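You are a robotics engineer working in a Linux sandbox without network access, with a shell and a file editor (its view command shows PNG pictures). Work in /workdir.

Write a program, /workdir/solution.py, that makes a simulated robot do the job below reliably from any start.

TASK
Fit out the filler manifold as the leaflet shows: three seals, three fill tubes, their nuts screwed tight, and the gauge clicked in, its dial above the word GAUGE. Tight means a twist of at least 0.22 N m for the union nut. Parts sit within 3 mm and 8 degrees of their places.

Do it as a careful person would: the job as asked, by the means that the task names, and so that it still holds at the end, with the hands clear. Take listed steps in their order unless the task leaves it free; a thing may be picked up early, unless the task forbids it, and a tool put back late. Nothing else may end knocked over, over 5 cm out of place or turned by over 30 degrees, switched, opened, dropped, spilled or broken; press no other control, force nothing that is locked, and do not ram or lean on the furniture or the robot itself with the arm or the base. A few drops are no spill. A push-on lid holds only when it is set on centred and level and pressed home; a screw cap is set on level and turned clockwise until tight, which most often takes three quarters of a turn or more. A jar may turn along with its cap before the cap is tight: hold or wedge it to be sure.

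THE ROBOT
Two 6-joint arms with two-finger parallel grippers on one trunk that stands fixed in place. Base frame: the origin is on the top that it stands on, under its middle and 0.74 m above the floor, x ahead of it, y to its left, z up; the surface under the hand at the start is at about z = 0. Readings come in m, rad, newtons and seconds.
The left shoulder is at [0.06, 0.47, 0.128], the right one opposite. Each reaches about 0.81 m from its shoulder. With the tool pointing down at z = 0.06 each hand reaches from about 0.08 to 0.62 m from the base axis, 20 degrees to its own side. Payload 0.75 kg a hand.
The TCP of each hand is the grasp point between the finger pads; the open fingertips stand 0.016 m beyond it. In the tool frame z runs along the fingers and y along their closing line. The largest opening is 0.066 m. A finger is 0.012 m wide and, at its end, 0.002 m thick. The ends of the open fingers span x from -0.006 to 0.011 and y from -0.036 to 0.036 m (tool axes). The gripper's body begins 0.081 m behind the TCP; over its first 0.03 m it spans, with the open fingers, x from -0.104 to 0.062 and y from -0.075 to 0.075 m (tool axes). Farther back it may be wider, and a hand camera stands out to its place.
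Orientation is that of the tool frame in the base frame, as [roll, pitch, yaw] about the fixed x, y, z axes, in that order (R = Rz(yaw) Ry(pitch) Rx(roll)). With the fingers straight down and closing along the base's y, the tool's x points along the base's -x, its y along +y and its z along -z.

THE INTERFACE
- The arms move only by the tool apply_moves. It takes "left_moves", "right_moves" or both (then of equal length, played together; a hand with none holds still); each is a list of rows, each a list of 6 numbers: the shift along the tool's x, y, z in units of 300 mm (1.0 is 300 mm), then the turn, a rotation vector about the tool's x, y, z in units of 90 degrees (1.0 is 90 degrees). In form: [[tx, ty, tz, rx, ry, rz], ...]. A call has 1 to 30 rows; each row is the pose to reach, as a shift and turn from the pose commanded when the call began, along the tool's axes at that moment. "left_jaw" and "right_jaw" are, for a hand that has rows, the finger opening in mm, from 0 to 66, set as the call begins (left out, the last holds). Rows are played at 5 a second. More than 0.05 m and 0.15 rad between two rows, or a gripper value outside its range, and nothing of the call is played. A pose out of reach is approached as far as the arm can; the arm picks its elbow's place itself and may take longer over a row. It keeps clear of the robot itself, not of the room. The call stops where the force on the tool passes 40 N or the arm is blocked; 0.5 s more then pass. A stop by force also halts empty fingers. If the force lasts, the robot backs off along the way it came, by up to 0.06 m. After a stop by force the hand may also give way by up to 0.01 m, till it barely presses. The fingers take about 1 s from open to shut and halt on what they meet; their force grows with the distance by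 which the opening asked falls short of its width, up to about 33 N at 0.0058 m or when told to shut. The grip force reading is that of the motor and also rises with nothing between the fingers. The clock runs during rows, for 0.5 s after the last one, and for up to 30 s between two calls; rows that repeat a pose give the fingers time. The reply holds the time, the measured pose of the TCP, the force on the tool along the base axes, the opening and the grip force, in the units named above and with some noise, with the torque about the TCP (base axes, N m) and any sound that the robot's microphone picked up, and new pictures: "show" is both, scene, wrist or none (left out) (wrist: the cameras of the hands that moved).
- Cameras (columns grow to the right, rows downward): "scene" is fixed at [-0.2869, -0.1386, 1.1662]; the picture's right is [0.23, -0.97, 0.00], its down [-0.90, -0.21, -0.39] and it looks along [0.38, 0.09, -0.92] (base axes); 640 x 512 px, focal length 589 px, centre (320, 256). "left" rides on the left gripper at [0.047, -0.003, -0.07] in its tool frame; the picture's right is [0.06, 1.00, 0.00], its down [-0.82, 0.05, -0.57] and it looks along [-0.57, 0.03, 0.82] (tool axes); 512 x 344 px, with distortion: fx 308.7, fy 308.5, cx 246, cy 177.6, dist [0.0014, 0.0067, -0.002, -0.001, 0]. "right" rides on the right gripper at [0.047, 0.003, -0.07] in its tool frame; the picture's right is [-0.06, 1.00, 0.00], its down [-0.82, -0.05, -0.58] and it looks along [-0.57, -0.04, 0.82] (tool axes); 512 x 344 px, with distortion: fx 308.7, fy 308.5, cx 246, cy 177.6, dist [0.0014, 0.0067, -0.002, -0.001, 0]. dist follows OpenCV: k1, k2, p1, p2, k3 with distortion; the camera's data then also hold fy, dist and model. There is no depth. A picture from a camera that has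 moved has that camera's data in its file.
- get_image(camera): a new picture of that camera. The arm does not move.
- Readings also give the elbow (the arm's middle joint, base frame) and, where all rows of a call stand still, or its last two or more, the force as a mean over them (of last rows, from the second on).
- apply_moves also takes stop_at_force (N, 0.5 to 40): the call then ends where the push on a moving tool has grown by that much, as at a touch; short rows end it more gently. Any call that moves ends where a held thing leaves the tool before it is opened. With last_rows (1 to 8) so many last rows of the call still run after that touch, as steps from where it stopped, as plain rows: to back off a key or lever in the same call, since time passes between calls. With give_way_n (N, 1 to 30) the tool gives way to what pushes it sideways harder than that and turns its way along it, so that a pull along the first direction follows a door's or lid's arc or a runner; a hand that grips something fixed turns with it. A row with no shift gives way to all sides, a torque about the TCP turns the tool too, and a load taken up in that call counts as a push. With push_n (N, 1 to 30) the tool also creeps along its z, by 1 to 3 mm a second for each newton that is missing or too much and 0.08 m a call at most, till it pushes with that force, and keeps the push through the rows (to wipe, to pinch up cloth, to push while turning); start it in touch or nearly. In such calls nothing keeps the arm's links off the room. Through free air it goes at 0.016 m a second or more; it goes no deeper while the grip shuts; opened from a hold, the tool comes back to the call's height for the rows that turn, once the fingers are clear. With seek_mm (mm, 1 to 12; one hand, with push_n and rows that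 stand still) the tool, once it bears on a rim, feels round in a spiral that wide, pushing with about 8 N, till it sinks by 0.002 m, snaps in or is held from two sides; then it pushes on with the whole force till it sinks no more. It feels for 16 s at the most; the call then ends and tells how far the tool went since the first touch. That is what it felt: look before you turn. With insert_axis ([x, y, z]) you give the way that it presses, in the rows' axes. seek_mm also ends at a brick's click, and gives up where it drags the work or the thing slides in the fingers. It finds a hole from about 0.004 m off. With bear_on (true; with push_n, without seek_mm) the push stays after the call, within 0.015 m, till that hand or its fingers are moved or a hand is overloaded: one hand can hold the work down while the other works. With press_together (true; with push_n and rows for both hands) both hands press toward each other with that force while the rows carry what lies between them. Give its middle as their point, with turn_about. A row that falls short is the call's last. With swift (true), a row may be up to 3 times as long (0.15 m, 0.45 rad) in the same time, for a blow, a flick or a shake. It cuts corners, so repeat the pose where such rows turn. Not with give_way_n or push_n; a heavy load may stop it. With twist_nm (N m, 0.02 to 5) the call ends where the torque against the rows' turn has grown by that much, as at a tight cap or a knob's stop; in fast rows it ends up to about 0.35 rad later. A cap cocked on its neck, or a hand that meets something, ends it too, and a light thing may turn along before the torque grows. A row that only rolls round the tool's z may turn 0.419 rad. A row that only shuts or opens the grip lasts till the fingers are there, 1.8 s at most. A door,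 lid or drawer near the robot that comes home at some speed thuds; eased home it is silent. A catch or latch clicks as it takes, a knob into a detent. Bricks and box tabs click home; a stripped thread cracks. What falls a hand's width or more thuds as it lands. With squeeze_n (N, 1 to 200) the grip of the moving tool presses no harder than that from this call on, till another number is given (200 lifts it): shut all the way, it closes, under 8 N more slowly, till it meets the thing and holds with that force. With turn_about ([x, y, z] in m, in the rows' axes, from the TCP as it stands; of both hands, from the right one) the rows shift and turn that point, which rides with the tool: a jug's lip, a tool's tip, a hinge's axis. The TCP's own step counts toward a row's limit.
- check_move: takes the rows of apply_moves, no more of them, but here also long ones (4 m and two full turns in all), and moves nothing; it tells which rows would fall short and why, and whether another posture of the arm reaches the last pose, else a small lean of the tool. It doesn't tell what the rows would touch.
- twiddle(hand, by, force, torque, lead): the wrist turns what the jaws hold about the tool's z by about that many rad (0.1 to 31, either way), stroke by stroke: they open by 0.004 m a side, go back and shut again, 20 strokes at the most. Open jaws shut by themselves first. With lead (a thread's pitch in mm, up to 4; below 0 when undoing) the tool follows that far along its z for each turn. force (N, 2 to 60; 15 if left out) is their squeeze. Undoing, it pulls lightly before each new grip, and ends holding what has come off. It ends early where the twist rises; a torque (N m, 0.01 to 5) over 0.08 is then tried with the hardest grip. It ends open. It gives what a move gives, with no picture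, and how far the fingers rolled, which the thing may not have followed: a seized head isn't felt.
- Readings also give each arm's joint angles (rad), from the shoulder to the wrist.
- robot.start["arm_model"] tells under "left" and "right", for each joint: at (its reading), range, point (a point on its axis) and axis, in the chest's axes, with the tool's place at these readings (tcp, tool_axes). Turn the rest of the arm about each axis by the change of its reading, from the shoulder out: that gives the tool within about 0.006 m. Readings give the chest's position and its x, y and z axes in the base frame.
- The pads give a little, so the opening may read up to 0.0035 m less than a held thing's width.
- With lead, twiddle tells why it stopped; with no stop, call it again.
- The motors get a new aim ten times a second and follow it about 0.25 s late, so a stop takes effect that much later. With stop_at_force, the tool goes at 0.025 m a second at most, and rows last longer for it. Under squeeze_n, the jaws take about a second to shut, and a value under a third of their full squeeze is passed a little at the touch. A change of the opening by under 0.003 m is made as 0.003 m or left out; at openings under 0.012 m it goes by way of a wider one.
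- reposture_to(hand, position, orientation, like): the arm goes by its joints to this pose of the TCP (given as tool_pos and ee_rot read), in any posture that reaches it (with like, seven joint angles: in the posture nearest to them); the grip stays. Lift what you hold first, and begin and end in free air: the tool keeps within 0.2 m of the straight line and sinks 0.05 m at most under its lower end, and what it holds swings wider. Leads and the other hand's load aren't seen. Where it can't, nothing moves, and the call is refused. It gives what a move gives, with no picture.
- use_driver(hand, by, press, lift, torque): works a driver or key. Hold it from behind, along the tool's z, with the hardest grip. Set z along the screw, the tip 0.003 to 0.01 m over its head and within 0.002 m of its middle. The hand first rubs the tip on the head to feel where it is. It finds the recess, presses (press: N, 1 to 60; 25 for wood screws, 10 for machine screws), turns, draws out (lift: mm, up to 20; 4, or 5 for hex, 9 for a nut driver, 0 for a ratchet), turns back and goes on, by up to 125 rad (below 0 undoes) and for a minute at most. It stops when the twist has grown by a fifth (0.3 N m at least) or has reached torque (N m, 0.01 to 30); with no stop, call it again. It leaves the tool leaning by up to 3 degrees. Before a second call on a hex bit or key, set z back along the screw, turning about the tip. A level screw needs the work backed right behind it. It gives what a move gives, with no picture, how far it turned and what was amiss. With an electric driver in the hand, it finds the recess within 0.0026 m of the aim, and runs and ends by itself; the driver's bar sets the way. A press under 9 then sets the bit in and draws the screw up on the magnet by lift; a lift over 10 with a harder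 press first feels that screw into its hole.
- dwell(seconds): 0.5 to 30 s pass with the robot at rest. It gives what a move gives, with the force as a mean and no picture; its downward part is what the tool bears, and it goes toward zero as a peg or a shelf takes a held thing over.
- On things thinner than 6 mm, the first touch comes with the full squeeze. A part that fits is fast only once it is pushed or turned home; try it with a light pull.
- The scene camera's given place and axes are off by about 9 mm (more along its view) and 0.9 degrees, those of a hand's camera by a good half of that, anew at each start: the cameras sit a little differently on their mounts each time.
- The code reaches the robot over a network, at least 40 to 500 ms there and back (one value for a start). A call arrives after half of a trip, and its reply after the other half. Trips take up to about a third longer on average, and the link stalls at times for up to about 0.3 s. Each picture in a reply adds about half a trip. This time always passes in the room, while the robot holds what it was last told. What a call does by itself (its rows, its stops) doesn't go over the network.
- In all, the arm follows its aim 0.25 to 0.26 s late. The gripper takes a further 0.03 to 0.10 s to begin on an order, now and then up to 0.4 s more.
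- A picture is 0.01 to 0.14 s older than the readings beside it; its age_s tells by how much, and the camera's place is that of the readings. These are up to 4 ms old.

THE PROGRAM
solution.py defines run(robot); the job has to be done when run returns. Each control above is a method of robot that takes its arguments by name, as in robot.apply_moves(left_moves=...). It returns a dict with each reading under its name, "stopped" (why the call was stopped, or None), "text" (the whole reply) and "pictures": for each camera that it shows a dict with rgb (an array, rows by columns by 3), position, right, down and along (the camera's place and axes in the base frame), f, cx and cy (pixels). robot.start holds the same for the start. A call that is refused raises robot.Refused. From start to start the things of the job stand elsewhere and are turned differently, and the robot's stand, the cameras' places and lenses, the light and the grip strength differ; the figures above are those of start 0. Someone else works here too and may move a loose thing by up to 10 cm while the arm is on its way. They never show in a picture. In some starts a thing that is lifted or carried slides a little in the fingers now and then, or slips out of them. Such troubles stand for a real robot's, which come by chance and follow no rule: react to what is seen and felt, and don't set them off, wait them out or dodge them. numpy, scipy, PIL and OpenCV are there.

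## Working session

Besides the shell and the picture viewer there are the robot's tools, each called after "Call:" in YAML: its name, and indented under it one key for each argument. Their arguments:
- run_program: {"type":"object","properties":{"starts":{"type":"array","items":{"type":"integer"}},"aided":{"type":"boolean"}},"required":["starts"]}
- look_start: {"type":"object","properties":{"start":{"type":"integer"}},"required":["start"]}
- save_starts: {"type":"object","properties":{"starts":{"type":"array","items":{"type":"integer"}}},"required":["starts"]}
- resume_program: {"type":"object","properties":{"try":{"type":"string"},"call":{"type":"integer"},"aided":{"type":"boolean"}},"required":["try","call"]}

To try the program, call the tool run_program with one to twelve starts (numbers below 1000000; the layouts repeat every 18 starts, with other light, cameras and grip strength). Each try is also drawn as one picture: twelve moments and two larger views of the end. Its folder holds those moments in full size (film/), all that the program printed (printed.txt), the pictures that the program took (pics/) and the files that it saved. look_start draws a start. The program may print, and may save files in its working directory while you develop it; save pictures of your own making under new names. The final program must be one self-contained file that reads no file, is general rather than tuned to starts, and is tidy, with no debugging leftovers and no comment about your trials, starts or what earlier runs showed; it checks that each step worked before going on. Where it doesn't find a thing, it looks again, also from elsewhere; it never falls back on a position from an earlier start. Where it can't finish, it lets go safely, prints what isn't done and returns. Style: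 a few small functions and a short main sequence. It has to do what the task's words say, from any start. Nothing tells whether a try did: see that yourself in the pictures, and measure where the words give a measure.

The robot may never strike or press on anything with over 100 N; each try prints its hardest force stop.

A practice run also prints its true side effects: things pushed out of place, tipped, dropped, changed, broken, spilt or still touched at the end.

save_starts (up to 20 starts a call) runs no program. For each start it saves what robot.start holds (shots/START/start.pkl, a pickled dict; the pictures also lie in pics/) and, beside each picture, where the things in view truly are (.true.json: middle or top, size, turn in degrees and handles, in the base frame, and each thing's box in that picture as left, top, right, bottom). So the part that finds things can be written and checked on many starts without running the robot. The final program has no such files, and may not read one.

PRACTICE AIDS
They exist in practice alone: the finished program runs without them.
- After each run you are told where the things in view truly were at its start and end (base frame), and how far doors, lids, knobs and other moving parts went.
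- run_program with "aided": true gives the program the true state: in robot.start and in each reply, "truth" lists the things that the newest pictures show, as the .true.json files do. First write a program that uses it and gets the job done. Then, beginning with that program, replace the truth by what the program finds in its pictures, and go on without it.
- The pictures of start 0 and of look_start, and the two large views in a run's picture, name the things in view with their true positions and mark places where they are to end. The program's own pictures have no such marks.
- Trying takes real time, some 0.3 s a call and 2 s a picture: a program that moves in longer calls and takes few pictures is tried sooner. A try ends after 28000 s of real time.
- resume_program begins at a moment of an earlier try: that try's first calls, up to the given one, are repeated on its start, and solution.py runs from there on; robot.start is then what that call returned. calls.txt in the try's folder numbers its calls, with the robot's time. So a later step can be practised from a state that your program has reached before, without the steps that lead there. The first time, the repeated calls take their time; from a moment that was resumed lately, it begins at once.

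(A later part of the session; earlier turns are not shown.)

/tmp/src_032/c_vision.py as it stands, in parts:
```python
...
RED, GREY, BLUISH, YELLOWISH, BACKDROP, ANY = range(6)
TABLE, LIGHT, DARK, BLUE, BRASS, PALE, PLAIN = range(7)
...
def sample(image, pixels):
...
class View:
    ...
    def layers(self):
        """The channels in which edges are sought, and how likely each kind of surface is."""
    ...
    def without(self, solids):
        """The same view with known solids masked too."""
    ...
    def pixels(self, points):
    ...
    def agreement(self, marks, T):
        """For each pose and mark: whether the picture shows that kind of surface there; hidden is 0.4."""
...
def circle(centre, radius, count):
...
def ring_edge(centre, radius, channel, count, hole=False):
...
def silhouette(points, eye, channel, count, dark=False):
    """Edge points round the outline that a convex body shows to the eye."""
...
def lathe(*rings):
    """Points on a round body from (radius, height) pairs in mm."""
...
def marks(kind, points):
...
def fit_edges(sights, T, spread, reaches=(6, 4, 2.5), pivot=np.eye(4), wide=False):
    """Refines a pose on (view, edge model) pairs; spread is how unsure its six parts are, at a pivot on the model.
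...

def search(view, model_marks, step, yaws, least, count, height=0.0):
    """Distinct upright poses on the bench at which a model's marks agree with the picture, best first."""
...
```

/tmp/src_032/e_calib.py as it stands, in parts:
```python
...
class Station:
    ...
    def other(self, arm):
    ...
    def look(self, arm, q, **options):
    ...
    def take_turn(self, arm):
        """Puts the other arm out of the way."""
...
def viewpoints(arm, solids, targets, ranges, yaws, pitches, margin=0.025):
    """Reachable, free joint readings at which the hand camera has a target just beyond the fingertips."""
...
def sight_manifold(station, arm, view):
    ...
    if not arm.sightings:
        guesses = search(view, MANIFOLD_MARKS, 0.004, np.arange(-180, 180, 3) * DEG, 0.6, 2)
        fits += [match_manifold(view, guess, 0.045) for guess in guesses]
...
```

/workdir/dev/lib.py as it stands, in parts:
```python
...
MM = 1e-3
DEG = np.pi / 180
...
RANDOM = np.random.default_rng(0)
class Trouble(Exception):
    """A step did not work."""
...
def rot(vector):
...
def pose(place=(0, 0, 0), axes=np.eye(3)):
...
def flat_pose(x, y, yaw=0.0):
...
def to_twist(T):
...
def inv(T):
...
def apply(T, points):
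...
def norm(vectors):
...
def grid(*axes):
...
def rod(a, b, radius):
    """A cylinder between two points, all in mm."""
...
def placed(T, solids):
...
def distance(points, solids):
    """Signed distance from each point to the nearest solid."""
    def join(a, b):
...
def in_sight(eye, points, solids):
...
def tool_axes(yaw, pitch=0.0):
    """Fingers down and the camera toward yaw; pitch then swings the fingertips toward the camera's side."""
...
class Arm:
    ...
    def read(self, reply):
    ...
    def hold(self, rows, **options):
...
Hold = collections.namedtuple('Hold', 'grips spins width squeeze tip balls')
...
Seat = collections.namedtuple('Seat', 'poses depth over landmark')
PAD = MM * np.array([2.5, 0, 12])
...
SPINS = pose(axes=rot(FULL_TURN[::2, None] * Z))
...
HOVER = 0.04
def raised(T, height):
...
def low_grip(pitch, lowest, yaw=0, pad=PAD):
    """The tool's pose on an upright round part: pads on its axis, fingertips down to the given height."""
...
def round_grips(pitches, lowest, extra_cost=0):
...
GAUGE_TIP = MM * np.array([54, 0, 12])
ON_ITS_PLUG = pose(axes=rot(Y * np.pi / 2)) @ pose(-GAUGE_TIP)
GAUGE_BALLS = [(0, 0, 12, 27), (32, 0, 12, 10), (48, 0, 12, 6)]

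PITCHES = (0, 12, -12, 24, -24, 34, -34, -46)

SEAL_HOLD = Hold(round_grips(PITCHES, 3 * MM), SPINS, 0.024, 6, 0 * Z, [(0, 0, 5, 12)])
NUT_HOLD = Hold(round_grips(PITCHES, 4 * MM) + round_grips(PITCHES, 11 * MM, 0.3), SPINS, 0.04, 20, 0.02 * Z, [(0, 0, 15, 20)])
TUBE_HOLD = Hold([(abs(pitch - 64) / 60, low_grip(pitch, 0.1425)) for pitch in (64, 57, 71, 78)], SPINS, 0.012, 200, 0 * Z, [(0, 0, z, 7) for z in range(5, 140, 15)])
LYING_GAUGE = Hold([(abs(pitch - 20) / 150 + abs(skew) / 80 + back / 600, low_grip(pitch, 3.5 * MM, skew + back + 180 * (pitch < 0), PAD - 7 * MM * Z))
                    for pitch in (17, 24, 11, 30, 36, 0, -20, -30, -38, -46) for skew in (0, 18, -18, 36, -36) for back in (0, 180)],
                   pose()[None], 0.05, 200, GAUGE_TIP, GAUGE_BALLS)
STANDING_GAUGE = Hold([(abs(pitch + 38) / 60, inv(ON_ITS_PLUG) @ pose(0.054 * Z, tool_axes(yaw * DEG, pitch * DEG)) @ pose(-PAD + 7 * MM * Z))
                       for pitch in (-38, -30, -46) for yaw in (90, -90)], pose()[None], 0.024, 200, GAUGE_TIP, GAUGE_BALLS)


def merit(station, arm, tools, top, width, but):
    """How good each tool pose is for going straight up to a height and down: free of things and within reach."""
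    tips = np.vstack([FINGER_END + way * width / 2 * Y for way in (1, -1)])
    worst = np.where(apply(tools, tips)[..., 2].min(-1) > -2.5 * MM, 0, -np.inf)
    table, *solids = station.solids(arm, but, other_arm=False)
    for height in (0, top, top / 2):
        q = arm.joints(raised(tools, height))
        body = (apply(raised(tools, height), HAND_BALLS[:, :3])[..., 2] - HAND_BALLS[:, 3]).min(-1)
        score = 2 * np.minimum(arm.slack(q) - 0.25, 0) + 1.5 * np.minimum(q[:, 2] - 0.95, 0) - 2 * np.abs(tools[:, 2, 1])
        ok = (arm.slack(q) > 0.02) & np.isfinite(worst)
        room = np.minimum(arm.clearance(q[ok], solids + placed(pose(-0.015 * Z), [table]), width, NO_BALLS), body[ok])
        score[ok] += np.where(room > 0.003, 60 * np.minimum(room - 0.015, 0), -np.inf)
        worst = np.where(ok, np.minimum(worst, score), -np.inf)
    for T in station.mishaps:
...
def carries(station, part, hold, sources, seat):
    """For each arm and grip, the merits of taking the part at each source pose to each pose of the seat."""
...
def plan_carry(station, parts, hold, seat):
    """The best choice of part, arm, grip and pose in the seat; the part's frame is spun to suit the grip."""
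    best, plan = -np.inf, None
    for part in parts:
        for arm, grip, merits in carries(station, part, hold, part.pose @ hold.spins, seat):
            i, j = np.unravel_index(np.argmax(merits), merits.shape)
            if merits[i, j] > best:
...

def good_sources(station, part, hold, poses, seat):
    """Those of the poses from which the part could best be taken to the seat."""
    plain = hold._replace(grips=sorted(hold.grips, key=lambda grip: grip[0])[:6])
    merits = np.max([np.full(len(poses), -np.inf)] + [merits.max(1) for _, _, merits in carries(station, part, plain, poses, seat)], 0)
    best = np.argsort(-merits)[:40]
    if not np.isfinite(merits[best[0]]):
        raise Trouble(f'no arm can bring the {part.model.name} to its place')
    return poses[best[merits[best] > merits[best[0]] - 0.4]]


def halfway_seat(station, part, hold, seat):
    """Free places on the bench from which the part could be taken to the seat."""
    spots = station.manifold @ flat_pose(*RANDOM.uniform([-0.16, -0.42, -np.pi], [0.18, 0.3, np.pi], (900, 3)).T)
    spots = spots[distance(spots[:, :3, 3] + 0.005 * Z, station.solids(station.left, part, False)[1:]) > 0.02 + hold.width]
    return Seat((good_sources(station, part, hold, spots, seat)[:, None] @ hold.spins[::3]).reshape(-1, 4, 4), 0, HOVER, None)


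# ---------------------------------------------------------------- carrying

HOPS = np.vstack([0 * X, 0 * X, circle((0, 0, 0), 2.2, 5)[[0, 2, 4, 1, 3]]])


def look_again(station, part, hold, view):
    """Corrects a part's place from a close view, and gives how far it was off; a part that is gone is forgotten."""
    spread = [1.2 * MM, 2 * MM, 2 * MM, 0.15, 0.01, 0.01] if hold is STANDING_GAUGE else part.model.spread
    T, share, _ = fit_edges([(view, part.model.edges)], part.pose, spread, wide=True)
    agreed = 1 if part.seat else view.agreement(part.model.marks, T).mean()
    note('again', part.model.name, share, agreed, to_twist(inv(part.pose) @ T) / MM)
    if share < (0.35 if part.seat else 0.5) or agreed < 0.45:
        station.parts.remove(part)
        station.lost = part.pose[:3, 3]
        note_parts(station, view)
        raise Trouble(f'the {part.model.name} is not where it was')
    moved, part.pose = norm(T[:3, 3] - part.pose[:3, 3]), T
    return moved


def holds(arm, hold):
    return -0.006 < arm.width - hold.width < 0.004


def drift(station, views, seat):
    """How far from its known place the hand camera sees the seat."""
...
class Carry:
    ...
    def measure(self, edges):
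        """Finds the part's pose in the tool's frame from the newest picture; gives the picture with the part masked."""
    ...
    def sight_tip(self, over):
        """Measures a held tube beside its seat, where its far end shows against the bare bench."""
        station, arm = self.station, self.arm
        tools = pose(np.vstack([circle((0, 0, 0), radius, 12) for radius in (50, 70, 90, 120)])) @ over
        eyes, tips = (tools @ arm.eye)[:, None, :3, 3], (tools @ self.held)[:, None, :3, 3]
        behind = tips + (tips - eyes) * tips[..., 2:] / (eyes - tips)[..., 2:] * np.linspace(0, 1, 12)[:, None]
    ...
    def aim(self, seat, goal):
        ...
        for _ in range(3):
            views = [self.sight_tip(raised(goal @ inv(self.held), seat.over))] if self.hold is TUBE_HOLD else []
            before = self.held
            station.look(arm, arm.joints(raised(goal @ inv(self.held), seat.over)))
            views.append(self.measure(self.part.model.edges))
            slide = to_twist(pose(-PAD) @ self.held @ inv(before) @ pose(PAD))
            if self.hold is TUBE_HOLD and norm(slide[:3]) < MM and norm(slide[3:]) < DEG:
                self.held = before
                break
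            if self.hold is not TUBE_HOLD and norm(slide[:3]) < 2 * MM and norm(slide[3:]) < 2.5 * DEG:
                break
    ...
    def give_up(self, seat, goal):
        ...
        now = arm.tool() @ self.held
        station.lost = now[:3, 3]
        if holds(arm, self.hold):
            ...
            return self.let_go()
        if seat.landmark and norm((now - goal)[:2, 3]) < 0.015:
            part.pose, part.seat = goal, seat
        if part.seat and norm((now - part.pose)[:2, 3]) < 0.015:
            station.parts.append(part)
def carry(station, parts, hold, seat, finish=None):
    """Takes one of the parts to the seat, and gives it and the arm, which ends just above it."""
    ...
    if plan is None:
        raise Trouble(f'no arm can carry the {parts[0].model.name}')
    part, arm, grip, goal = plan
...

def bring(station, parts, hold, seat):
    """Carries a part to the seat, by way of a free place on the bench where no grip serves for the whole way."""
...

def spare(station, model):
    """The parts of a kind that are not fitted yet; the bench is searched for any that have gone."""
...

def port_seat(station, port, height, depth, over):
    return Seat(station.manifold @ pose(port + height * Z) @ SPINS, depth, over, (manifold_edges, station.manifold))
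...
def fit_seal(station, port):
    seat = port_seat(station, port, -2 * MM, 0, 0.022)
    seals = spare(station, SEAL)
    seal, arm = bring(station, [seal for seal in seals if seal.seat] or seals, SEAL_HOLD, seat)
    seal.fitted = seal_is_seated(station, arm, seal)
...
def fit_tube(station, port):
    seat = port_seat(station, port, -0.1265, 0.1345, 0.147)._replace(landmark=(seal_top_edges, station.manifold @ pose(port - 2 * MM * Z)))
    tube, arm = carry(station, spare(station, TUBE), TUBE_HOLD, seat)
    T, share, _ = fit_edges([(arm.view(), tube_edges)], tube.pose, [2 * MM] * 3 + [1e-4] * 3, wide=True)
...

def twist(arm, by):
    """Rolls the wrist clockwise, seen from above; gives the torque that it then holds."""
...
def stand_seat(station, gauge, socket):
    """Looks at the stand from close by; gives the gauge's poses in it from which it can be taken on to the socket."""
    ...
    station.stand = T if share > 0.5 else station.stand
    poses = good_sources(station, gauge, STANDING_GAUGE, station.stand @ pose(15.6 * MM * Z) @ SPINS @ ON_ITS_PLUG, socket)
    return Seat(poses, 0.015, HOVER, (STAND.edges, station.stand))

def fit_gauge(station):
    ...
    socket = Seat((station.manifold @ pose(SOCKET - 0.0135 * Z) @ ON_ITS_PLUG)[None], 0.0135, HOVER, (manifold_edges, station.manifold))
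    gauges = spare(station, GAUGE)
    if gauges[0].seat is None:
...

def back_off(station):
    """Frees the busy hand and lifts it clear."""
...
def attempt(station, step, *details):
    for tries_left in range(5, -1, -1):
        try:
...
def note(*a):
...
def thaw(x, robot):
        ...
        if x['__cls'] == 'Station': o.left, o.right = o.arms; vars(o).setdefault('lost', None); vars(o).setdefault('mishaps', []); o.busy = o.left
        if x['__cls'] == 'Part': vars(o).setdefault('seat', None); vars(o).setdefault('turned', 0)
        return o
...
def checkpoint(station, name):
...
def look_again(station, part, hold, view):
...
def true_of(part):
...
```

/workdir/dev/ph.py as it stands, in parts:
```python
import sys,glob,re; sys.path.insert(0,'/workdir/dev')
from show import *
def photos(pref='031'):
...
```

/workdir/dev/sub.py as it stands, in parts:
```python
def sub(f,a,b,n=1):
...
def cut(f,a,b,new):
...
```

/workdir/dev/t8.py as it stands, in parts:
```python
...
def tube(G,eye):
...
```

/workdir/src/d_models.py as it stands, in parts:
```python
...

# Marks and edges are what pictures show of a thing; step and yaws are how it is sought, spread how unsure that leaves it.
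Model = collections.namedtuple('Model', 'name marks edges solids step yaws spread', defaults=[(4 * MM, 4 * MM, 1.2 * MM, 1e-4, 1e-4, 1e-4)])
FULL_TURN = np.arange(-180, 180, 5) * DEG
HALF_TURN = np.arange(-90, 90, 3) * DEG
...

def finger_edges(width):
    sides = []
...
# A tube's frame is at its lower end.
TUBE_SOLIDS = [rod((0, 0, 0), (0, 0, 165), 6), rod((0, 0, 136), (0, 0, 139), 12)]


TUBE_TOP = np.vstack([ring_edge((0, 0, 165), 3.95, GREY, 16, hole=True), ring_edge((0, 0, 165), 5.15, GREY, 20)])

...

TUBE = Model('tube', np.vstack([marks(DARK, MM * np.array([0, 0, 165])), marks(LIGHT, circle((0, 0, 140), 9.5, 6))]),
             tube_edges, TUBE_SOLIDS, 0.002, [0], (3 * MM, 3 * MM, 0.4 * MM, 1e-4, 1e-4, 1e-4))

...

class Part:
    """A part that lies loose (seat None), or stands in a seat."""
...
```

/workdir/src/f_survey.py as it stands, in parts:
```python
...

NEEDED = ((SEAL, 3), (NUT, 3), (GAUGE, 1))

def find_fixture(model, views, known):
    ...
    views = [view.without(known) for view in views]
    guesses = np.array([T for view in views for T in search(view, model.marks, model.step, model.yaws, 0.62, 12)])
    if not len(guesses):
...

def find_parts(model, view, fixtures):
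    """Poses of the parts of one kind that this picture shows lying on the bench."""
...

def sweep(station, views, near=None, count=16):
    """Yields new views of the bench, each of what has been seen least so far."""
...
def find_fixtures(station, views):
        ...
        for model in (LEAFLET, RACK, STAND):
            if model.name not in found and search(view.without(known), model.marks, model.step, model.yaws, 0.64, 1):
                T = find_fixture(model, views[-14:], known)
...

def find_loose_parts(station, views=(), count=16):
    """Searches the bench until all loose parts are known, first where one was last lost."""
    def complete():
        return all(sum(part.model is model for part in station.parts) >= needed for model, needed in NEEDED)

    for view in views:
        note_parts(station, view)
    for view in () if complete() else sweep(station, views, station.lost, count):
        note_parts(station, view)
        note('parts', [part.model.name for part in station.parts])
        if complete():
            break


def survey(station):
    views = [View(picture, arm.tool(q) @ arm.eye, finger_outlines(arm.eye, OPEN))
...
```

View /workdir/v/m.png

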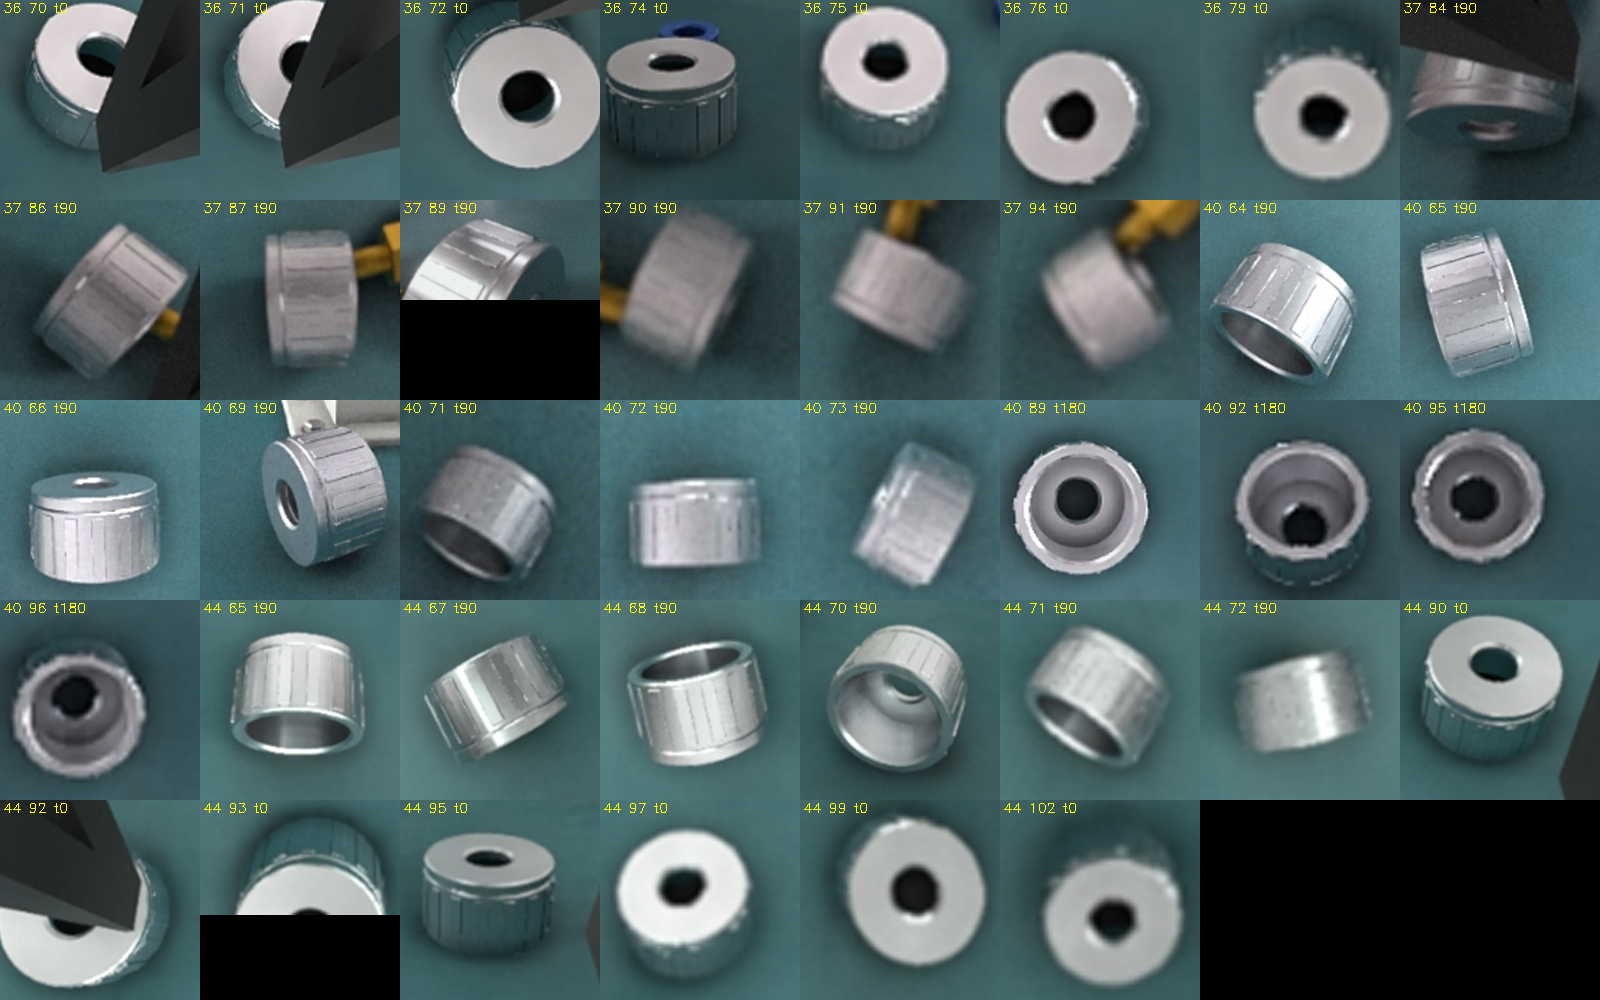

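```bash
cd /workdir && grep -h "tube home" runs/032_*/notes.txt | sed -E 's/.*home\? //; s/\(.*//; s/([0-9]\.[0-9])[0-9]+/\1/g; s/ +/ /g; s/ -?0\.0? -?0\.0? -?0\.0? ?\]//' | tr '\n' ';' | cut -c1-900; echo; cat > /tmp/p.py <<'E'
import sys; sys.path.insert(0,'/workdir/dev')
from sub import *
cut('c_vision.py','def search(view',None,'''def search(view, model, least, count):
    """Distinct poses on the bench at which a model's marks agree with the picture, best first."""
    anchor = apply(model.rest, model.marks[:1, :3])[0]
    spots = grid(np.arange(-0.25, 0.7, model.step), np.arange(-0.75, 0.7, model.step), [anchor[2]])
    spots = spots[sample(view.layers()[1][int(model.marks[0, 3])] * view.free, view.pixels(spots)) > 0.6]
    turns = flat_pose(0, 0, np.array(model.yaws, float)) @ pose(-anchor) @ model.rest
    poses = (pose(spots[::len(spots) * len(turns) // 600000 + 1])[:, None] @ turns).reshape(-1, 4, 4)
    for used, keep in ((5, 8000), (12, 2000), (len(model.marks), 2000)):
        scores = view.agreement(model.marks[:used], poses).mean(-1)
        best = np.argsort(-scores)[:keep]
        poses, scores = poses[best], scores[best]
    poses, found = poses[scores > least], []
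    while len(poses) and len(found) < count:
        found.append(poses[0])
        poses = poses[norm(poses[:, :3, 3] - poses[0, :3, 3]) > 0.02]
    return found


''')
cut('d_models.py','# Marks and edges are what','FULL_TURN =','''# Marks and edges are what pictures show of a thing. Step and yaws are how it is sought, and spread is how unsure that
# leaves it, in the base's axes. Rest is its pose as it lies at the origin.
Model = collections.namedtuple('Model', 'name marks edges solids step yaws spread rest',
                               defaults=[(4 * MM, 4 * MM, 1.2 * MM, 1e-4, 1e-4, 1e-4), np.eye(4)])
''')
sub('d_models.py','''def finger_edges(width):''','''MANIFOLD = Model('manifold', MANIFOLD_MARKS, manifold_edges, MANIFOLD_SOLIDS, 0.004, np.arange(-180, 180, 3) * DEG)


def finger_edges(width):''')
sub('e_calib.py',"search(view, MANIFOLD_MARKS, 0.004, np.arange(-180, 180, 3) * DEG, 0.6, 2)","search(view, MANIFOLD, 0.6, 2)")
sub('d_models.py',"""TUBE = Model('tube', np.vstack([marks(DARK, MM * np.array([0, 0, 165])), marks(LIGHT, circle((0, 0, 140), 9.5, 6))]),
             tube_edges, TUBE_SOLIDS, 0.002, [0], (3 * MM, 3 * MM, 0.4 * MM, 1e-4, 1e-4, 1e-4))""",
"""TUBE = Model('tube', None, tube_edges, TUBE_SOLIDS, 0.003, None, (3 * MM, 3 * MM, 0.4 * MM, 1e-4, 1e-4, 1e-4))""")
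sub('d_models.py',"""TUBE_SOLIDS = [rod((0, 0, 0), (0, 0, 165), 6), rod((0, 0, 136), (0, 0, 139), 12)]


""","""TUBE_SOLIDS = [rod((0, 0, 0), (0, 0, 165), 6), rod((0, 0, 136), (0, 0, 139), 12)]
""")
cut('d_models.py','class Part:',None,'''def lying(model, axes, height, yaws, edges, *groups):
    """A model as it lies in another way: turned, with its middle at a height in mm, and with marks round that middle."""
    rest = pose(height * MM * Z, axes) @ inv(model.solids[0][0])
    found = np.vstack(groups)
    return model._replace(marks=np.c_[apply(inv(rest), found[:, :3]), found[:, 3]], edges=edges, yaws=yaws, rest=rest,
                          spread=(4 * MM, 4 * MM, 1.2 * MM, 0.01, 0.01, 0.08 if len(yaws) > 1 else 1e-4))


def nut_mouth_edges(eye):
    return np.vstack([ring_edge((0, 0, 0), 19.6, RED, 32, hole=True), ring_edge((0, 0, 0), 16.2, GREY, 32)])


def nut_side_edges(eye):
    outline = silhouette(lathe((19.2, 0), (20, 2), (20, 19), (19.4, 24)), eye, RED, 40)
    slant = (eye[2] - 0.012) / norm(eye)
    end = ring_edge((0, 0, 24), 7, ANY, 20) if slant > 0 else ring_edge((0, 0, 0), 16.2, ANY, 20)
    return np.vstack([outline, end]) if abs(slant) > 0.3 else outline


def seal_side_edges(eye):
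    return silhouette(lathe((11.3, 0), (12, 0.6), (12, 9.5), (11.3, 10)), eye, BLUISH, 40)


def tube_side_edges(eye):
    pieces = [(lathe((5, 0), (6, 5), (6, 136)), 44), (lathe((12, 136), (12, 139)), 16), (lathe((6, 139), (6, 164), (5.2, 165)), 20)]
    edges = np.vstack([silhouette(points, eye, ANY, count) for points, count in pieces])
    behind = edges[:, :3] + 0.03 * (edges[:, :3] - eye) / norm(edges[:, :3] - eye)[:, None]
    return edges[in_sight(eye, behind, [(frame, size - [0, 0, 0, 0.7 * MM]) for frame, size in TUBE_SOLIDS])]


def dial_edges(eye):
    return gauge_edges(eye)


# The ways in which each kind of part may lie; a part that has fallen may have come to rest in any of them.
LIES = {
    'seal': [SEAL, lying(SEAL, rot(90 * DEG * Y), 12, HALF_TURN[::4], seal_side_edges,
                         marks(BLUE, MM * grid([0, 3, -3], [0], [23])), marks(BLUE, MM * grid([3, -3], [9, -9], [16])))],
    'nut': [NUT, lying(NUT, rot(np.pi * Y), 12, [0], nut_mouth_edges, marks(PALE, circle((0, 0, 24), 18, 10)),
                       marks(PLAIN, circle((0, 0, 22), 8, 4)), marks(TABLE, circle((0, 0, 12), 36, 8))),
            *[lying(NUT, rot(way * 90 * DEG * Y), 20, HALF_TURN[::3], nut_side_edges,
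                    marks(PALE, MM * grid([0, 9, -9], [0, 13, -13], [34])), marks(TABLE, MM * grid([26, -26], [0, 12, -12], [20])),
                    marks(TABLE, MM * grid([6, -6], [27, -27], [20]))) for way in (1, -1)]],
    'tube': [TUBE, lying(TUBE, rot(87.4 * DEG * Y), 9.6, FULL_TURN, tube_side_edges,
                         marks(PALE, MM * np.array([(55, 0, 14), (0, 0, 12), (-65, 0, 9)])), marks(TABLE, MM * grid([0], [15, -15], [10])),
                         marks(PALE, MM * np.array([(75, 0, 15), (30, 0, 13), (-30, 0, 11), (55, 9, 14), (55, -9, 14)])),
                         marks(TABLE, MM * grid([-60, 30, 75], [16, -16], [10])), marks(TABLE, MM * grid([-93, 93], [0], [10])))],
    'gauge': [GAUGE, lying(GAUGE, rot(np.pi * X), 12, FULL_TURN, dial_edges, GAUGE.marks[:2], marks(LIGHT, circle((0, 0, 23), 15, 8)), GAUGE.marks[10:]),
              *[lying(GAUGE, rot(23 * DEG * Y) @ rot(way * 90 * DEG * X), 25, FULL_TURN, gauge_edges,
                      marks(BRASS, MM * np.array([(41, 0, 9), (31, 0, 16), (47, 0, 6), (30, 5, 14), (30, -5, 14)])),
                      marks(PLAIN, MM * grid([-17, 0, 15], [-7, 7], [36])), marks(TABLE, MM * grid([-10, 45], [-24, 24], [12])))
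                for way in (1, -1)]]}


def lie_of(model, T):
    """The model that suits the way in which a part is turned."""
    return min(LIES[model.name], key=lambda lie: abs(lie.rest[2, 2] - T[2, 2]))


def middle(model, T):
    return (T @ model.solids[0][0])[..., :3, 3]


def fit_part(views, model, T, spread, reaches=(6, 4, 2.5), wide=True):
    """Like fit_edges, with the spread in the base's axes about the part's middle."""
    return fit_edges([(view, model.edges) for view in views], T, spread, reaches, inv(T) @ pose(middle(model, T)), wide)[:2]


class Part:
    """A part that lies loose (seat None), or stands in a seat; how a doubtful one lies has yet to be examined."""

    def __init__(self, model, T, seat=None, doubtful=False):
        self.model, self.pose, self.seat, self.doubtful = model, T, seat, doubtful
        self.fitted, self.turned = False, 0

    def solids(self):
        return placed(self.pose, self.model.solids)

    def middle(self):
        return middle(self.model, self.pose)


''')
sub('f_survey.py',"NEEDED = ((SEAL, 3), (NUT, 3), (GAUGE, 1))","NEEDED = ((SEAL, 3), (TUBE, 3), (NUT, 3), (GAUGE, 1))")
sub('f_survey.py',"search(view, model.marks, model.step, model.yaws, 0.62, 12)","search(view, model, 0.62, 12)")
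sub('f_survey.py',"search(view.without(known), model.marks, model.step, model.yaws, 0.64, 1)","search(view.without(known), model, 0.64, 1)")
cut('f_survey.py','def find_parts(','def sweep(','''def find_parts(model, view, fixtures, least):
    """Poses of the parts that this picture shows lying on the bench as the model does."""
    found, spread = [], np.array(model.spread) * [1, 1, 0.5, 0.1, 0.1, 1]
    for guess in search(view, model, 0.68, 6):
        if in_sight(view.camera[:3, 3], apply(guess, model.marks[2:4, :3]), fixtures).all():
            T, share = fit_part([view], model, guess, spread, (5, 3, 2.5), wide=len(model.yaws) > 1)
            if share > least and view.agreement(model.marks, T).mean() > 0.68:
                found.append(T)
    return found


def missing(station):
    return [model for model, needed in NEEDED if sum(part.model is model for part in station.parts) < needed]


def note_parts(station, view):
    """Adds the loose parts that a picture shows and that are not known yet; after a loss they may lie in any way."""
    view = view.without([solid for part in station.parts if part.seat for solid in part.solids()])
    fallen = station.lost is not None
    for model, _ in NEEDED:
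        for lie in LIES[model.name][model is TUBE:None if fallen and model in missing(station) else 1]:
            for T in find_parts(lie, view, station.fixtures, 0.5 if fallen else 0.6):
                if distance(middle(model, T), [solid for part in station.parts for solid in part.solids()]) > 0.008:
                    station.parts.append(Part(model, T, doubtful=fallen))


def views_round(station, place, count=3):
    """Close views of a place from sides as different as can be reached."""
    choices = [(arm, viewpoints(arm, station.solids(arm, other_arm=False), [place], (0.19, 0.25), FULL_TURN[::4], DEG * np.array([-10, 10, 30, 50]), 0.015))
               for arm in station.arms]
    arm, q = max(choices, key=lambda choice: len(choice[1]))
    eyes = (arm.tool(q) @ arm.eye)[:, :3, 3]
    clear = in_sight(place + 0.01 * Z, eyes, station.fixtures + ROBOT_SOLIDS[1:2])
    q, sides = q[clear], (eyes[clear] - place) / norm(eyes[clear] - place)[:, None]
    worth, views = -np.abs(sides[:, 2] - 0.8), []
    station.take_turn(arm)
    for _ in range(min(count, len(q))):
        best = np.argmax(worth)
        worth -= np.exp(-(norm(sides - sides[best]) / 0.6) ** 2)
        views.append(station.look(arm, q[best], jaw=OPEN))
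    return views


def best_lie(model, views, place):
    """The pose near a place that explains the views best, level or leaning, and how well it does."""
    fits = [(0, None)]
    for lie in LIES[model.name][model is TUBE:]:
        guesses = [T for view in views for T in search(view, lie, 0.5, 4) if norm(middle(model, T) - place) < 0.03]
        guesses.sort(key=lambda T: -sum(view.agreement(lie.marks, T).mean() for view in views))
        for guess, lean in itertools.product(guesses[:2], (0.01, 0.2)):
            T = fit_part(views, lie, guess, [4 * MM, 4 * MM, MM + 0.02 * lean, lean, lean, 2 * lie.spread[5]], (8, 5, 3))[0]
            shares = [fit_part([view], lie, T, [0.7 * MM] * 3 + [0.005] * 3, (3, 2.5), wide=False)[1] for view in views]
            agreed = np.mean([view.agreement(lie.marks, T).mean() for view in views])
            fits.append((0.75 * np.mean(shares) + 0.25 * agreed - 0.1 * lean, T))
            note('  lie', LIES[model.name].index(lie) if 0 else lie.rest[2, :3].round(1), lean, np.round(shares, 2), agreed, middle(model, T) / MM, T[:3, 2])
    return max(fits, key=lambda fit: fit[0])


def examine(station, part):
    """Tells from several sides how a part lies; one that is not there is forgotten."""
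    score, T = best_lie(part.model, views_round(station, part.middle()), part.middle())
    note('examined', part.model.name, score, None if T is None else (middle(part.model, T) / MM, T[:3, 2]), true_of(part))
    station.parts.remove(part)
    if score > 0.58 and distance(middle(part.model, T), [solid for other in station.parts for solid in other.solids()]) > 0:
        station.parts.append(Part(part.model, T))


''')
cut('f_survey.py','def find_loose_parts(','def survey(','''def find_loose_parts(station, views=(), count=16):
    """Searches the bench until all loose parts are known, first where one was last lost."""
    for view in views:
        note_parts(station, view)
    more = sweep(station, views, station.lost, count)
    while True:
        for part in [part for part in station.parts if part.doubtful]:
            examine(station, part)
        if not missing(station) or (view := next(more, None)) is None:
            return
        note_parts(station, view)
        note('parts', [part.model.name for part in station.parts])


''')
E
python3 /tmp/p.py; grep -n "model in missing" src/f_survey.py
```

```text
0.9 [ 1.0 -0.3 -2.1 ;0.8 [ 0.9 -0.1 -1.9 ;0.9 [ 0.4 -0.0 -1.8 ;0.9 [ 1.6 0.0 -1.8 ;1.0 [ 1.1 -0.3 -2.3 ;0.9 [ 0.2 0.1 -1.6 ;0.8 [ 0.0 -0.1 -2.3 ;0.9 [ 0.3 -0.4 -1.6 ;0.9 [ 1.1 -0.2 -2.1 ;0.8 [ 1.4 0.0 -2.7 ;0.9 [ 0.3 -0.1 -1.9 ;0.8 [ 0.9 -0.3 -1.6 ;0.8 [ 1.3 0.7 -2.1 ;0.9 [ 1.2 -0.2 -1.8 ;1.0 [ 1.0 0.1 -2.5 ;1.0 [ 0.7 0.1 -2.3 ;0.9 [ 1.5 0.5 -2.2 ;0.8 [ 1.3 0.7 -2.0 ;1.0 [ 0.9 -0.3 -2.3 ;1.0 [ 0.4 -0.5 -2.0 ;0.9 [ 0.3 0.2 -2.1 ;0.9 [ 1.1 -0.3 -2.2 ;0.9 [ 0.3 0.3 -1.9 ;0.7 [ 1.3 0.2 -2.1 ;0.9 [ 0.2 -0.3 -1.8 ;0.9 [ 0.4 0.5 -1.7 ;0.8 [ 0.7 0.4 -2.5 ;0.9 [ 0.7 0.2 -2.6 ;0.9 [ 0.8 -0.2 -2.2 ;0.9 [ 1.0 -0.3 -1.6 ;0.9 [ 0.7 -0.5 -2.2 ;0.9 [ 1.5 0.1 -2.3 ;0.8 [ 0.6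 -0.5 -1.8 ;

46:        for lie in LIES[model.name][model is TUBE:None if fallen and model in missing(station) else 1]:
```

```bash
cd /workdir && cat > /tmp/p.py <<'E'
import sys; sys.path.insert(0,'/workdir/dev')
from sub import *
sub('d_models.py',"    'tube': [TUBE, lying(TUBE, rot(87.4 * DEG * Y), 9.6, FULL_TURN, tube_side_edges,","    'tube': [lying(TUBE, rot(87.4 * DEG * Y), 9.6, FULL_TURN, tube_side_edges,")
sub('d_models.py',"min(LIES[model.name], key=","min([model, *LIES[model.name]], key=")
sub('d_models.py',"# The ways in which each kind of part may lie; a part that has fallen may have come to rest in any of them.","# The ways in which each kind of part may lie on the bench; one that has fallen may have come to rest in any of them.")
sub('f_survey.py',"for lie in LIES[model.name][model is TUBE:]:","for lie in LIES[model.name]:")
sub('f_survey.py',"LIES[model.name].index(lie) if 0 else ","")
cut('f_survey.py',"    fallen = station.lost is not None","def views_round",'''    fallen = [(model, lie) for model in missing(station) for lie in LIES[model.name] if station.lost is not None]
    for model, lie in fallen or [(model, model) for model in (SEAL, NUT, GAUGE)]:
        for T in find_parts(lie, view, station.fixtures, 0.5 if fallen else 0.6):
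            if distance(middle(model, T), [solid for part in station.parts for solid in part.solids()]) > 0.008:
                station.parts.append(Part(model, T, doubtful=bool(fallen)))


''')
cut('g_handle.py','PITCHES = (0','def merit(','''PITCHES = (0, 12, -12, 24, -24, 34, -34, -46)
# A nut that lies on its side or upside down is taken round its middle, from any direction.
NUT_GRIPS = [*round_grips(PITCHES, 4 * MM), *round_grips(PITCHES, 11 * MM, 0.3),
             *[(1.2 + abs(pitch) / 300, pose(0.012 * Z, tool_axes(0, pitch * DEG)) @ pose(-PAD))
               for pitch in (46, 57, 68, 90, 125, 135, 143, 180, -90, -125, -135, -143)]]
# The gauge is taken by its rim, from its back or from its dial, or by its faces.
RIM_GRIPS = [(abs(pitch - 20) / 150 + abs(skew) / 80 + back / 600, side @ low_grip(pitch, 3.5 * MM, skew + back + 180 * (pitch < 0), PAD - 7 * MM * Z))
             for pitch in (17, 24, 11, 30, 36, 0, -20, -30, -38, -46) for skew in (0, 18, -18, 36, -36) for back in (0, 180)
             for side in (pose(), pose(0.024 * Z, rot(np.pi * X)))]
FACE_GRIPS = [(abs(pitch + 38) / 60, inv(ON_ITS_PLUG) @ pose(0.054 * Z, tool_axes(yaw * DEG, pitch * DEG)) @ pose(-PAD + 7 * MM * Z))
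              for pitch in (-38, -30, -46) for yaw in (90, -90)]

SEAL_HOLD = Hold(round_grips(PITCHES, 3 * MM), SPINS, 0.024, 6, 0 * Z, [(0, 0, 5, 12)])
NUT_HOLD = Hold(NUT_GRIPS, SPINS, 0.04, 20, 0.02 * Z, [(0, 0, 15, 20)])
TUBE_HOLD = Hold([(abs(pitch - 64) / 60, low_grip(pitch, 0.1425)) for pitch in (64, 57, 71, 78)], SPINS, 0.012, 200, 0 * Z,
                 [(0, 0, z, 7) for z in range(5, 140, 15)])
GAUGE_BY_RIM = Hold(RIM_GRIPS, pose()[None], 0.05, 200, GAUGE_TIP, GAUGE_BALLS)
GAUGE_BY_FACES = Hold(FACE_GRIPS, pose()[None], 0.024, 200, GAUGE_TIP, GAUGE_BALLS)


def from_above(tools):
    return tools[..., 2, 2] < -0.15


''')
sub('g_handle.py',"    worst = np.where(apply(tools, tips)[..., 2].min(-1) > -2.5 * MM, 0, -np.inf)\n","    worst = np.where(from_above(tools) & (apply(tools, tips)[..., 2].min(-1) > -2.5 * MM), 0, -np.inf)\n")
sub('g_handle.py',"    for height in (0, top, top / 2):\n","    for height in (0, top, top / 2):\n        if np.isinf(worst).all():\n            break\n")
cut('g_handle.py','def good_sources(','# ---------------------------------------------------------------- carrying','''def good_sources(station, part, hold, poses, seat):
    """Those of the poses, which lie alike, from which the part could best be taken to the seat."""
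    grips = [(cost, grip) for cost, grip in hold.grips if (poses[0] @ grip)[2, 2] < -0.6 and from_above(seat.poses[0] @ grip)]
    plain = hold._replace(grips=sorted(grips, key=lambda grip: grip[0])[:8])
    merits = np.max([np.full(len(poses), -np.inf)] + [merits.max(1) for _, _, merits in carries(station, part, plain, poses, seat)], 0)
    best = np.argsort(-merits)[:40]
    return poses[best[merits[best] > merits[best[0]] - 0.4]]


def halfway_seats(station, part, hold, seat):
    """For each way of lying, free places on the bench from which the part could be taken to the seat."""
    for lie in LIES[part.model.name]:
        poses = station.manifold @ flat_pose(*RANDOM.uniform([-0.16, -0.42, -np.pi], [0.18, 0.3, np.pi], (900, 3)).T) @ lie.rest
        balls = MM * np.array(hold.balls)
        gaps = distance(apply(poses, balls[:, :3]), station.solids(station.left, part, False)[1:]) - balls[:, 3]
        poses = good_sources(station, part, hold, poses[gaps.min(1) > 0.02 + hold.width / 2], seat)
        if len(poses):
            yield Seat((poses[:, None] @ hold.spins[::3]).reshape(-1, 4, 4), 0, HOVER, None)


''')
cut('g_handle.py','def look_again(','def holds(','''def look_again(station, part, hold, view):
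    """Corrects a part's place from a close view, and gives how far it was off; a part that is gone is forgotten."""
    lie = lie_of(part.model, part.pose)
    spread = np.array([2 * MM, 2 * MM, 1.2 * MM, 0.01, 0.01, 0.15] if part.seat and part.model is GAUGE else lie.spread)
    T, share = fit_part([view], lie, part.pose, spread)
    if share < 0.6:
        farther, better = fit_part([view], lie, part.pose, spread * [2.5, 2.5, 1, 1, 1, 1])
        T, share = (farther, better) if better > share + 0.15 else (T, share)
    agreed = view.agreement(lie.marks, T).mean() if lie is part.model and not part.seat else 1
    note('again', part.model.name, share, agreed, to_twist(inv(part.pose) @ T) / MM)
    if share < (0.35 if part.seat else 0.5) or agreed < 0.45:
        station.parts.remove(part)
        station.lost = part.middle()
        note_parts(station, view)
        raise Trouble(f'the {part.model.name} is not where it was')
    moved, part.pose = norm(middle(lie, T) - part.middle()), T
    return moved


''')
sub('g_handle.py',"            views.append(self.measure(self.part.model.edges))","            views.append(self.measure(lie_of(self.part.model, goal).edges))")
sub('g_handle.py',"views = [self.sight_tip(raised(goal @ inv(self.held), seat.over))] if self.hold is TUBE_HOLD else []","views = [self.sight_tip(raised(goal @ inv(self.held), seat.over))] if long else []")
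sub('g_handle.py',"""        station, arm = self.station, self.arm
        for _ in range(3):
            views = [""","""        station, arm, long = self.station, self.arm, self.hold is TUBE_HOLD and seat.depth > 0
        for _ in range(3):
            views = [""")
sub('g_handle.py',"if self.hold is TUBE_HOLD and norm(slide[:3]) < MM","if long and norm(slide[:3]) < MM")
sub('g_handle.py',"if self.hold is not TUBE_HOLD and norm(slide[:3])","if not long and norm(slide[:3])")
sub('g_handle.py',"""        if seat.landmark and norm((now - goal)[:2, 3]) < 0.015:
            part.pose, part.seat = goal, seat
        if part.seat and norm((now - part.pose)[:2, 3]) < 0.015:""","""        if seat.landmark and norm(station.lost[:2] - middle(part.model, goal)[:2]) < 0.025:
            part.pose, part.seat = goal, seat
        if part.seat and norm((station.lost - part.middle())[:2]) < 0.025:""")
sub('g_handle.py',"station.lost = now[:3, 3]","station.lost = middle(part.model, now)")
sub('g_handle.py',"""        raise Trouble(f'no arm can carry the {parts[0].model.name}')""","""        for part in parts:
            part.doubtful = part.seat is None
        raise Trouble(f'no arm can carry the {parts[0].model.name}')""")
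cut('g_handle.py','def bring(',None,'''def bring(station, parts, hold, seat, finish=None):
    """Carries a part to the seat, by way of a free place on the bench where no grip serves for the whole way."""
    if plan_carry(station, parts, hold, seat) is None:
        for halfway in halfway_seats(station, parts[0], hold, seat):
            if plan_carry(station, parts, hold, halfway):
                parts = [carry(station, parts, hold, halfway)[0]]
                break
    return carry(station, parts, hold, seat, finish)


''')
cut('h_job.py','def spare(','def port_seat(','''def spare(station, model, place):
    """The part of a kind that is at the place already, or else all that are not fitted yet; lost ones are searched for."""
    def known():
        return [part for part in station.parts if part.model is model and not part.fitted]

    find_loose_parts(station, count=4 if known() else 16)
    if not known():
        raise Trouble(f'no {model.name} was found')
    place = apply(station.manifold, place[None])[0]
    return [part for part in known() if part.seat and norm((part.middle() - place)[:2]) < 0.02] or known()


''')
sub('h_job.py',"""    seals = spare(station, SEAL)
    seal, arm = bring(station, [seal for seal in seals if seal.seat] or seals, SEAL_HOLD, seat)""","""    seal, arm = bring(station, spare(station, SEAL, port), SEAL_HOLD, seat)""")
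cut('h_job.py',"    tube, arm = carry(station, spare(station, TUBE)","def twist(","""    tube, arm = bring(station, spare(station, TUBE, port), TUBE_HOLD, seat)
    T, share = fit_part([arm.view()], TUBE, tube.pose, [2 * MM] * 3 + [1e-4] * 3)
    note('tube home?', share, to_twist(inv(tube.pose) @ T) / MM, true_of(tube))
    tube.fitted = share > 0.45 and T[2, 3] - tube.pose[2, 3] < 1.5 * MM
    if not tube.fitted:
        raise Trouble('the tube is not down on its seal')


def fit_nut(station, port):
    nut, arm = bring(station, spare(station, NUT, port), NUT_HOLD, port_seat(station, port, -1 * MM, 0.02, 0.055))
    nut.fitted = True


""")
sub('h_job.py',"""    poses = good_sources(station, gauge, STANDING_GAUGE, station.stand @ pose(15.6 * MM * Z) @ SPINS @ ON_ITS_PLUG, socket)
""","""    poses = good_sources(station, gauge, GAUGE_BY_FACES, station.stand @ pose(16.5 * MM * Z) @ SPINS @ ON_ITS_PLUG, socket)
    if not len(poses):
        raise Trouble('no arm can bring the gauge from its stand to the socket')
""")
cut('h_job.py',"    gauges = spare(station, GAUGE)","def back_off","""    gauges = spare(station, GAUGE, SOCKET)
    if abs(gauges[0].pose[2, 2]) > 0.7:
        gauges = [bring(station, gauges, GAUGE_BY_RIM, stand_seat(station, gauges[0], socket))[0]]
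        checkpoint(station, 'stood')
    elif plan_carry(station, gauges, GAUGE_BY_FACES, socket) is None:
        gauges = [bring(station, gauges, GAUGE_BY_FACES, stand_seat(station, gauges[0], socket))[0]]
    station.left.heard = station.right.heard = ''
    gauge, arm = carry(station, gauges, GAUGE_BY_FACES, socket, click_in)
    gauge.fitted = True


""")
sub('h_job.py',"range(5, -1, -1)","range(7, -1, -1)")
s=open('/workdir/dev/hook.py').read().replace("vars(o).setdefault('turned', 0)","vars(o).setdefault('turned', 0); vars(o).setdefault('doubtful', False)"); open('/workdir/dev/hook.py','w').write(s)
E
python3 /tmp/p.py && dev/build.sh full && cat > dev/z6.py <<'E'
import sys; sys.path.insert(0,'/workdir/dev')
from ph import *
import lib; lib.note=lambda *a: print('   ',*a) if 'v' in sys.argv else None
G=collections.defaultdict(list)
for run,n,name,v,t in photos(sys.argv[1]):
    if name in sys.argv[2:]: G[run[-2:],name,tuple(np.round(t['centre'],2))].append((n,v,t))
M={m.name:m for m in (SEAL,NUT,TUBE,GAUGE)}
for (run,name,_),L in G.items():
    t=L[0][2]; m=M[name]; out=[]
    for n,v,_ in L:
        hits=''.join('%d'%i for i,lie in enumerate(LIES[name]) if any(norm(middle(m,T)-t['centre'])<.03 for T in find_parts(lie,v,[],0.5)))
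        false=sum(norm(middle(m,T)-t['centre'])>.03 for lie in LIES[name] if lie is not m for T in find_parts(lie,v,[],0.5))
        out.append('%d:%s/%d'%(n,hits,false))
    close=[v for n,v,_ in L if norm(v.camera[:3,3]-t['centre'])<.36][-3:]
    t0=time.time(); s,T=best_lie(m,close,np.array(t['centre']))
    print(run,name,'tilt',t['tilt'],'yaw',t['yaw'],' '.join(out),'| n',len(close),round(s,2),None if T is None else (((middle(m,T)-t['centre'])/MM).round(0),T[:3,2].round(2)),round(time.time()-t0,1))
E
python3 dev/z6.py 031 nut seal tube gauge
```

```text
1852 solution.py
36 nut tilt 0 yaw 83.0 70:0/0 71:/0 72:0/0 74:0/0 75:0/0 76:0/0 79:0/0 | n 3 0.99 (array([8., 1., 1.]), array([-0.  ,  0.01,  1.  ])) 2.4
36 tube tilt 88 yaw 30.0 96:0/1 98:0/2 99:0/0 101:0/1 103:0/2 105:0/2 107:0/1 | n 3 0.85 (array([ 7., -1.,  0.]), array([-0.51,  0.86,  0.05])) 1.3
36 gauge tilt 90 yaw 2.0 146:0/0 148:0/0 150:0/0 151:/0 152:0/0 154:0/0 156:0/0 | n 3 0.85 (array([ 11., -14.,   0.]), array([-0.01, -0.01,  1.  ])) 2.4
37 nut tilt 90 yaw 106.0 84:/0 86:23/0 87:23/0 89:/0 90:/0 91:23/0 94:/3 | n 3 0.76 (array([-4.,  0.,  1.]), array([ 0.96,  0.27, -0.02])) 2.0
37 seal tilt 90 yaw 90.0 109:1/0 111:1/0 113:1/0 115:1/1 116:1/0 118:1/2 | n 3 0.99 (array([-1.,  1.,  0.]), array([ 1.  , -0.02, -0.01])) 0.7
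37 tube tilt 88 yaw -7.0 135:/1 136:0/0 137:/0 139:0/0 140:0/3 142:0/1 145:0/1 | n 3 0.73 (array([-2.,  1.,  1.]), array([-0.13, -0.99, -0.02])) 1.2
40 nut tilt 90 yaw -70.0 64:/0 65:23/0 66:23/0 69:/0 71:/0 72:/0 73:/0 | n 3 0 None 2.0
40 nut tilt 180 yaw -121.0 89:01/0 92:0/0 95:1/2 96:01/0 | n 3 0.97 (array([ 6.,  1., -1.]), array([ 0.01, -0.01, -1.  ])) 2.1
40 seal tilt 90 yaw -30.0 116:1/0 117:01/3 119:1/1 122:1/1 | n 3 1.0 (array([6., 1., 1.]), array([ 0.49,  0.87, -0.  ])) 0.7
44 nut tilt 90 yaw 69.0 65:23/0 67:23/0 68:23/0 70:/0 71:/0 72:23/2 | n 3 0.85 (array([-1., -0.,  1.]), array([ 0.94, -0.35, -0.  ])) 2.2
44 nut tilt 0 yaw -25.0 90:0/0 92:/0 93:/0 95:0/0 97:0/0 99:0/0 102:01/1 | n 3 0.98 (array([-4.,  2.,  1.]), array([ 0.  , -0.01,  1.  ])) 2.4
44 seal tilt 90 yaw 109.0 119:1/0 120:1/0 122:1/0 124:1/0 125:/1 126:1/2 128:1/0 | n 3 1.0 (array([-5.,  0.,  1.]), array([ 0.95,  0.32, -0.01])) 0.7
44 tube tilt 88 yaw -31.0 143:0/1 144:0/0 145:0/0 147:0/0 149:0/2 151:0/0 152:0/1 | n 3 0.83 (array([-3.,  3.,  0.]), array([0.5 , 0.86, 0.05])) 1.5
```

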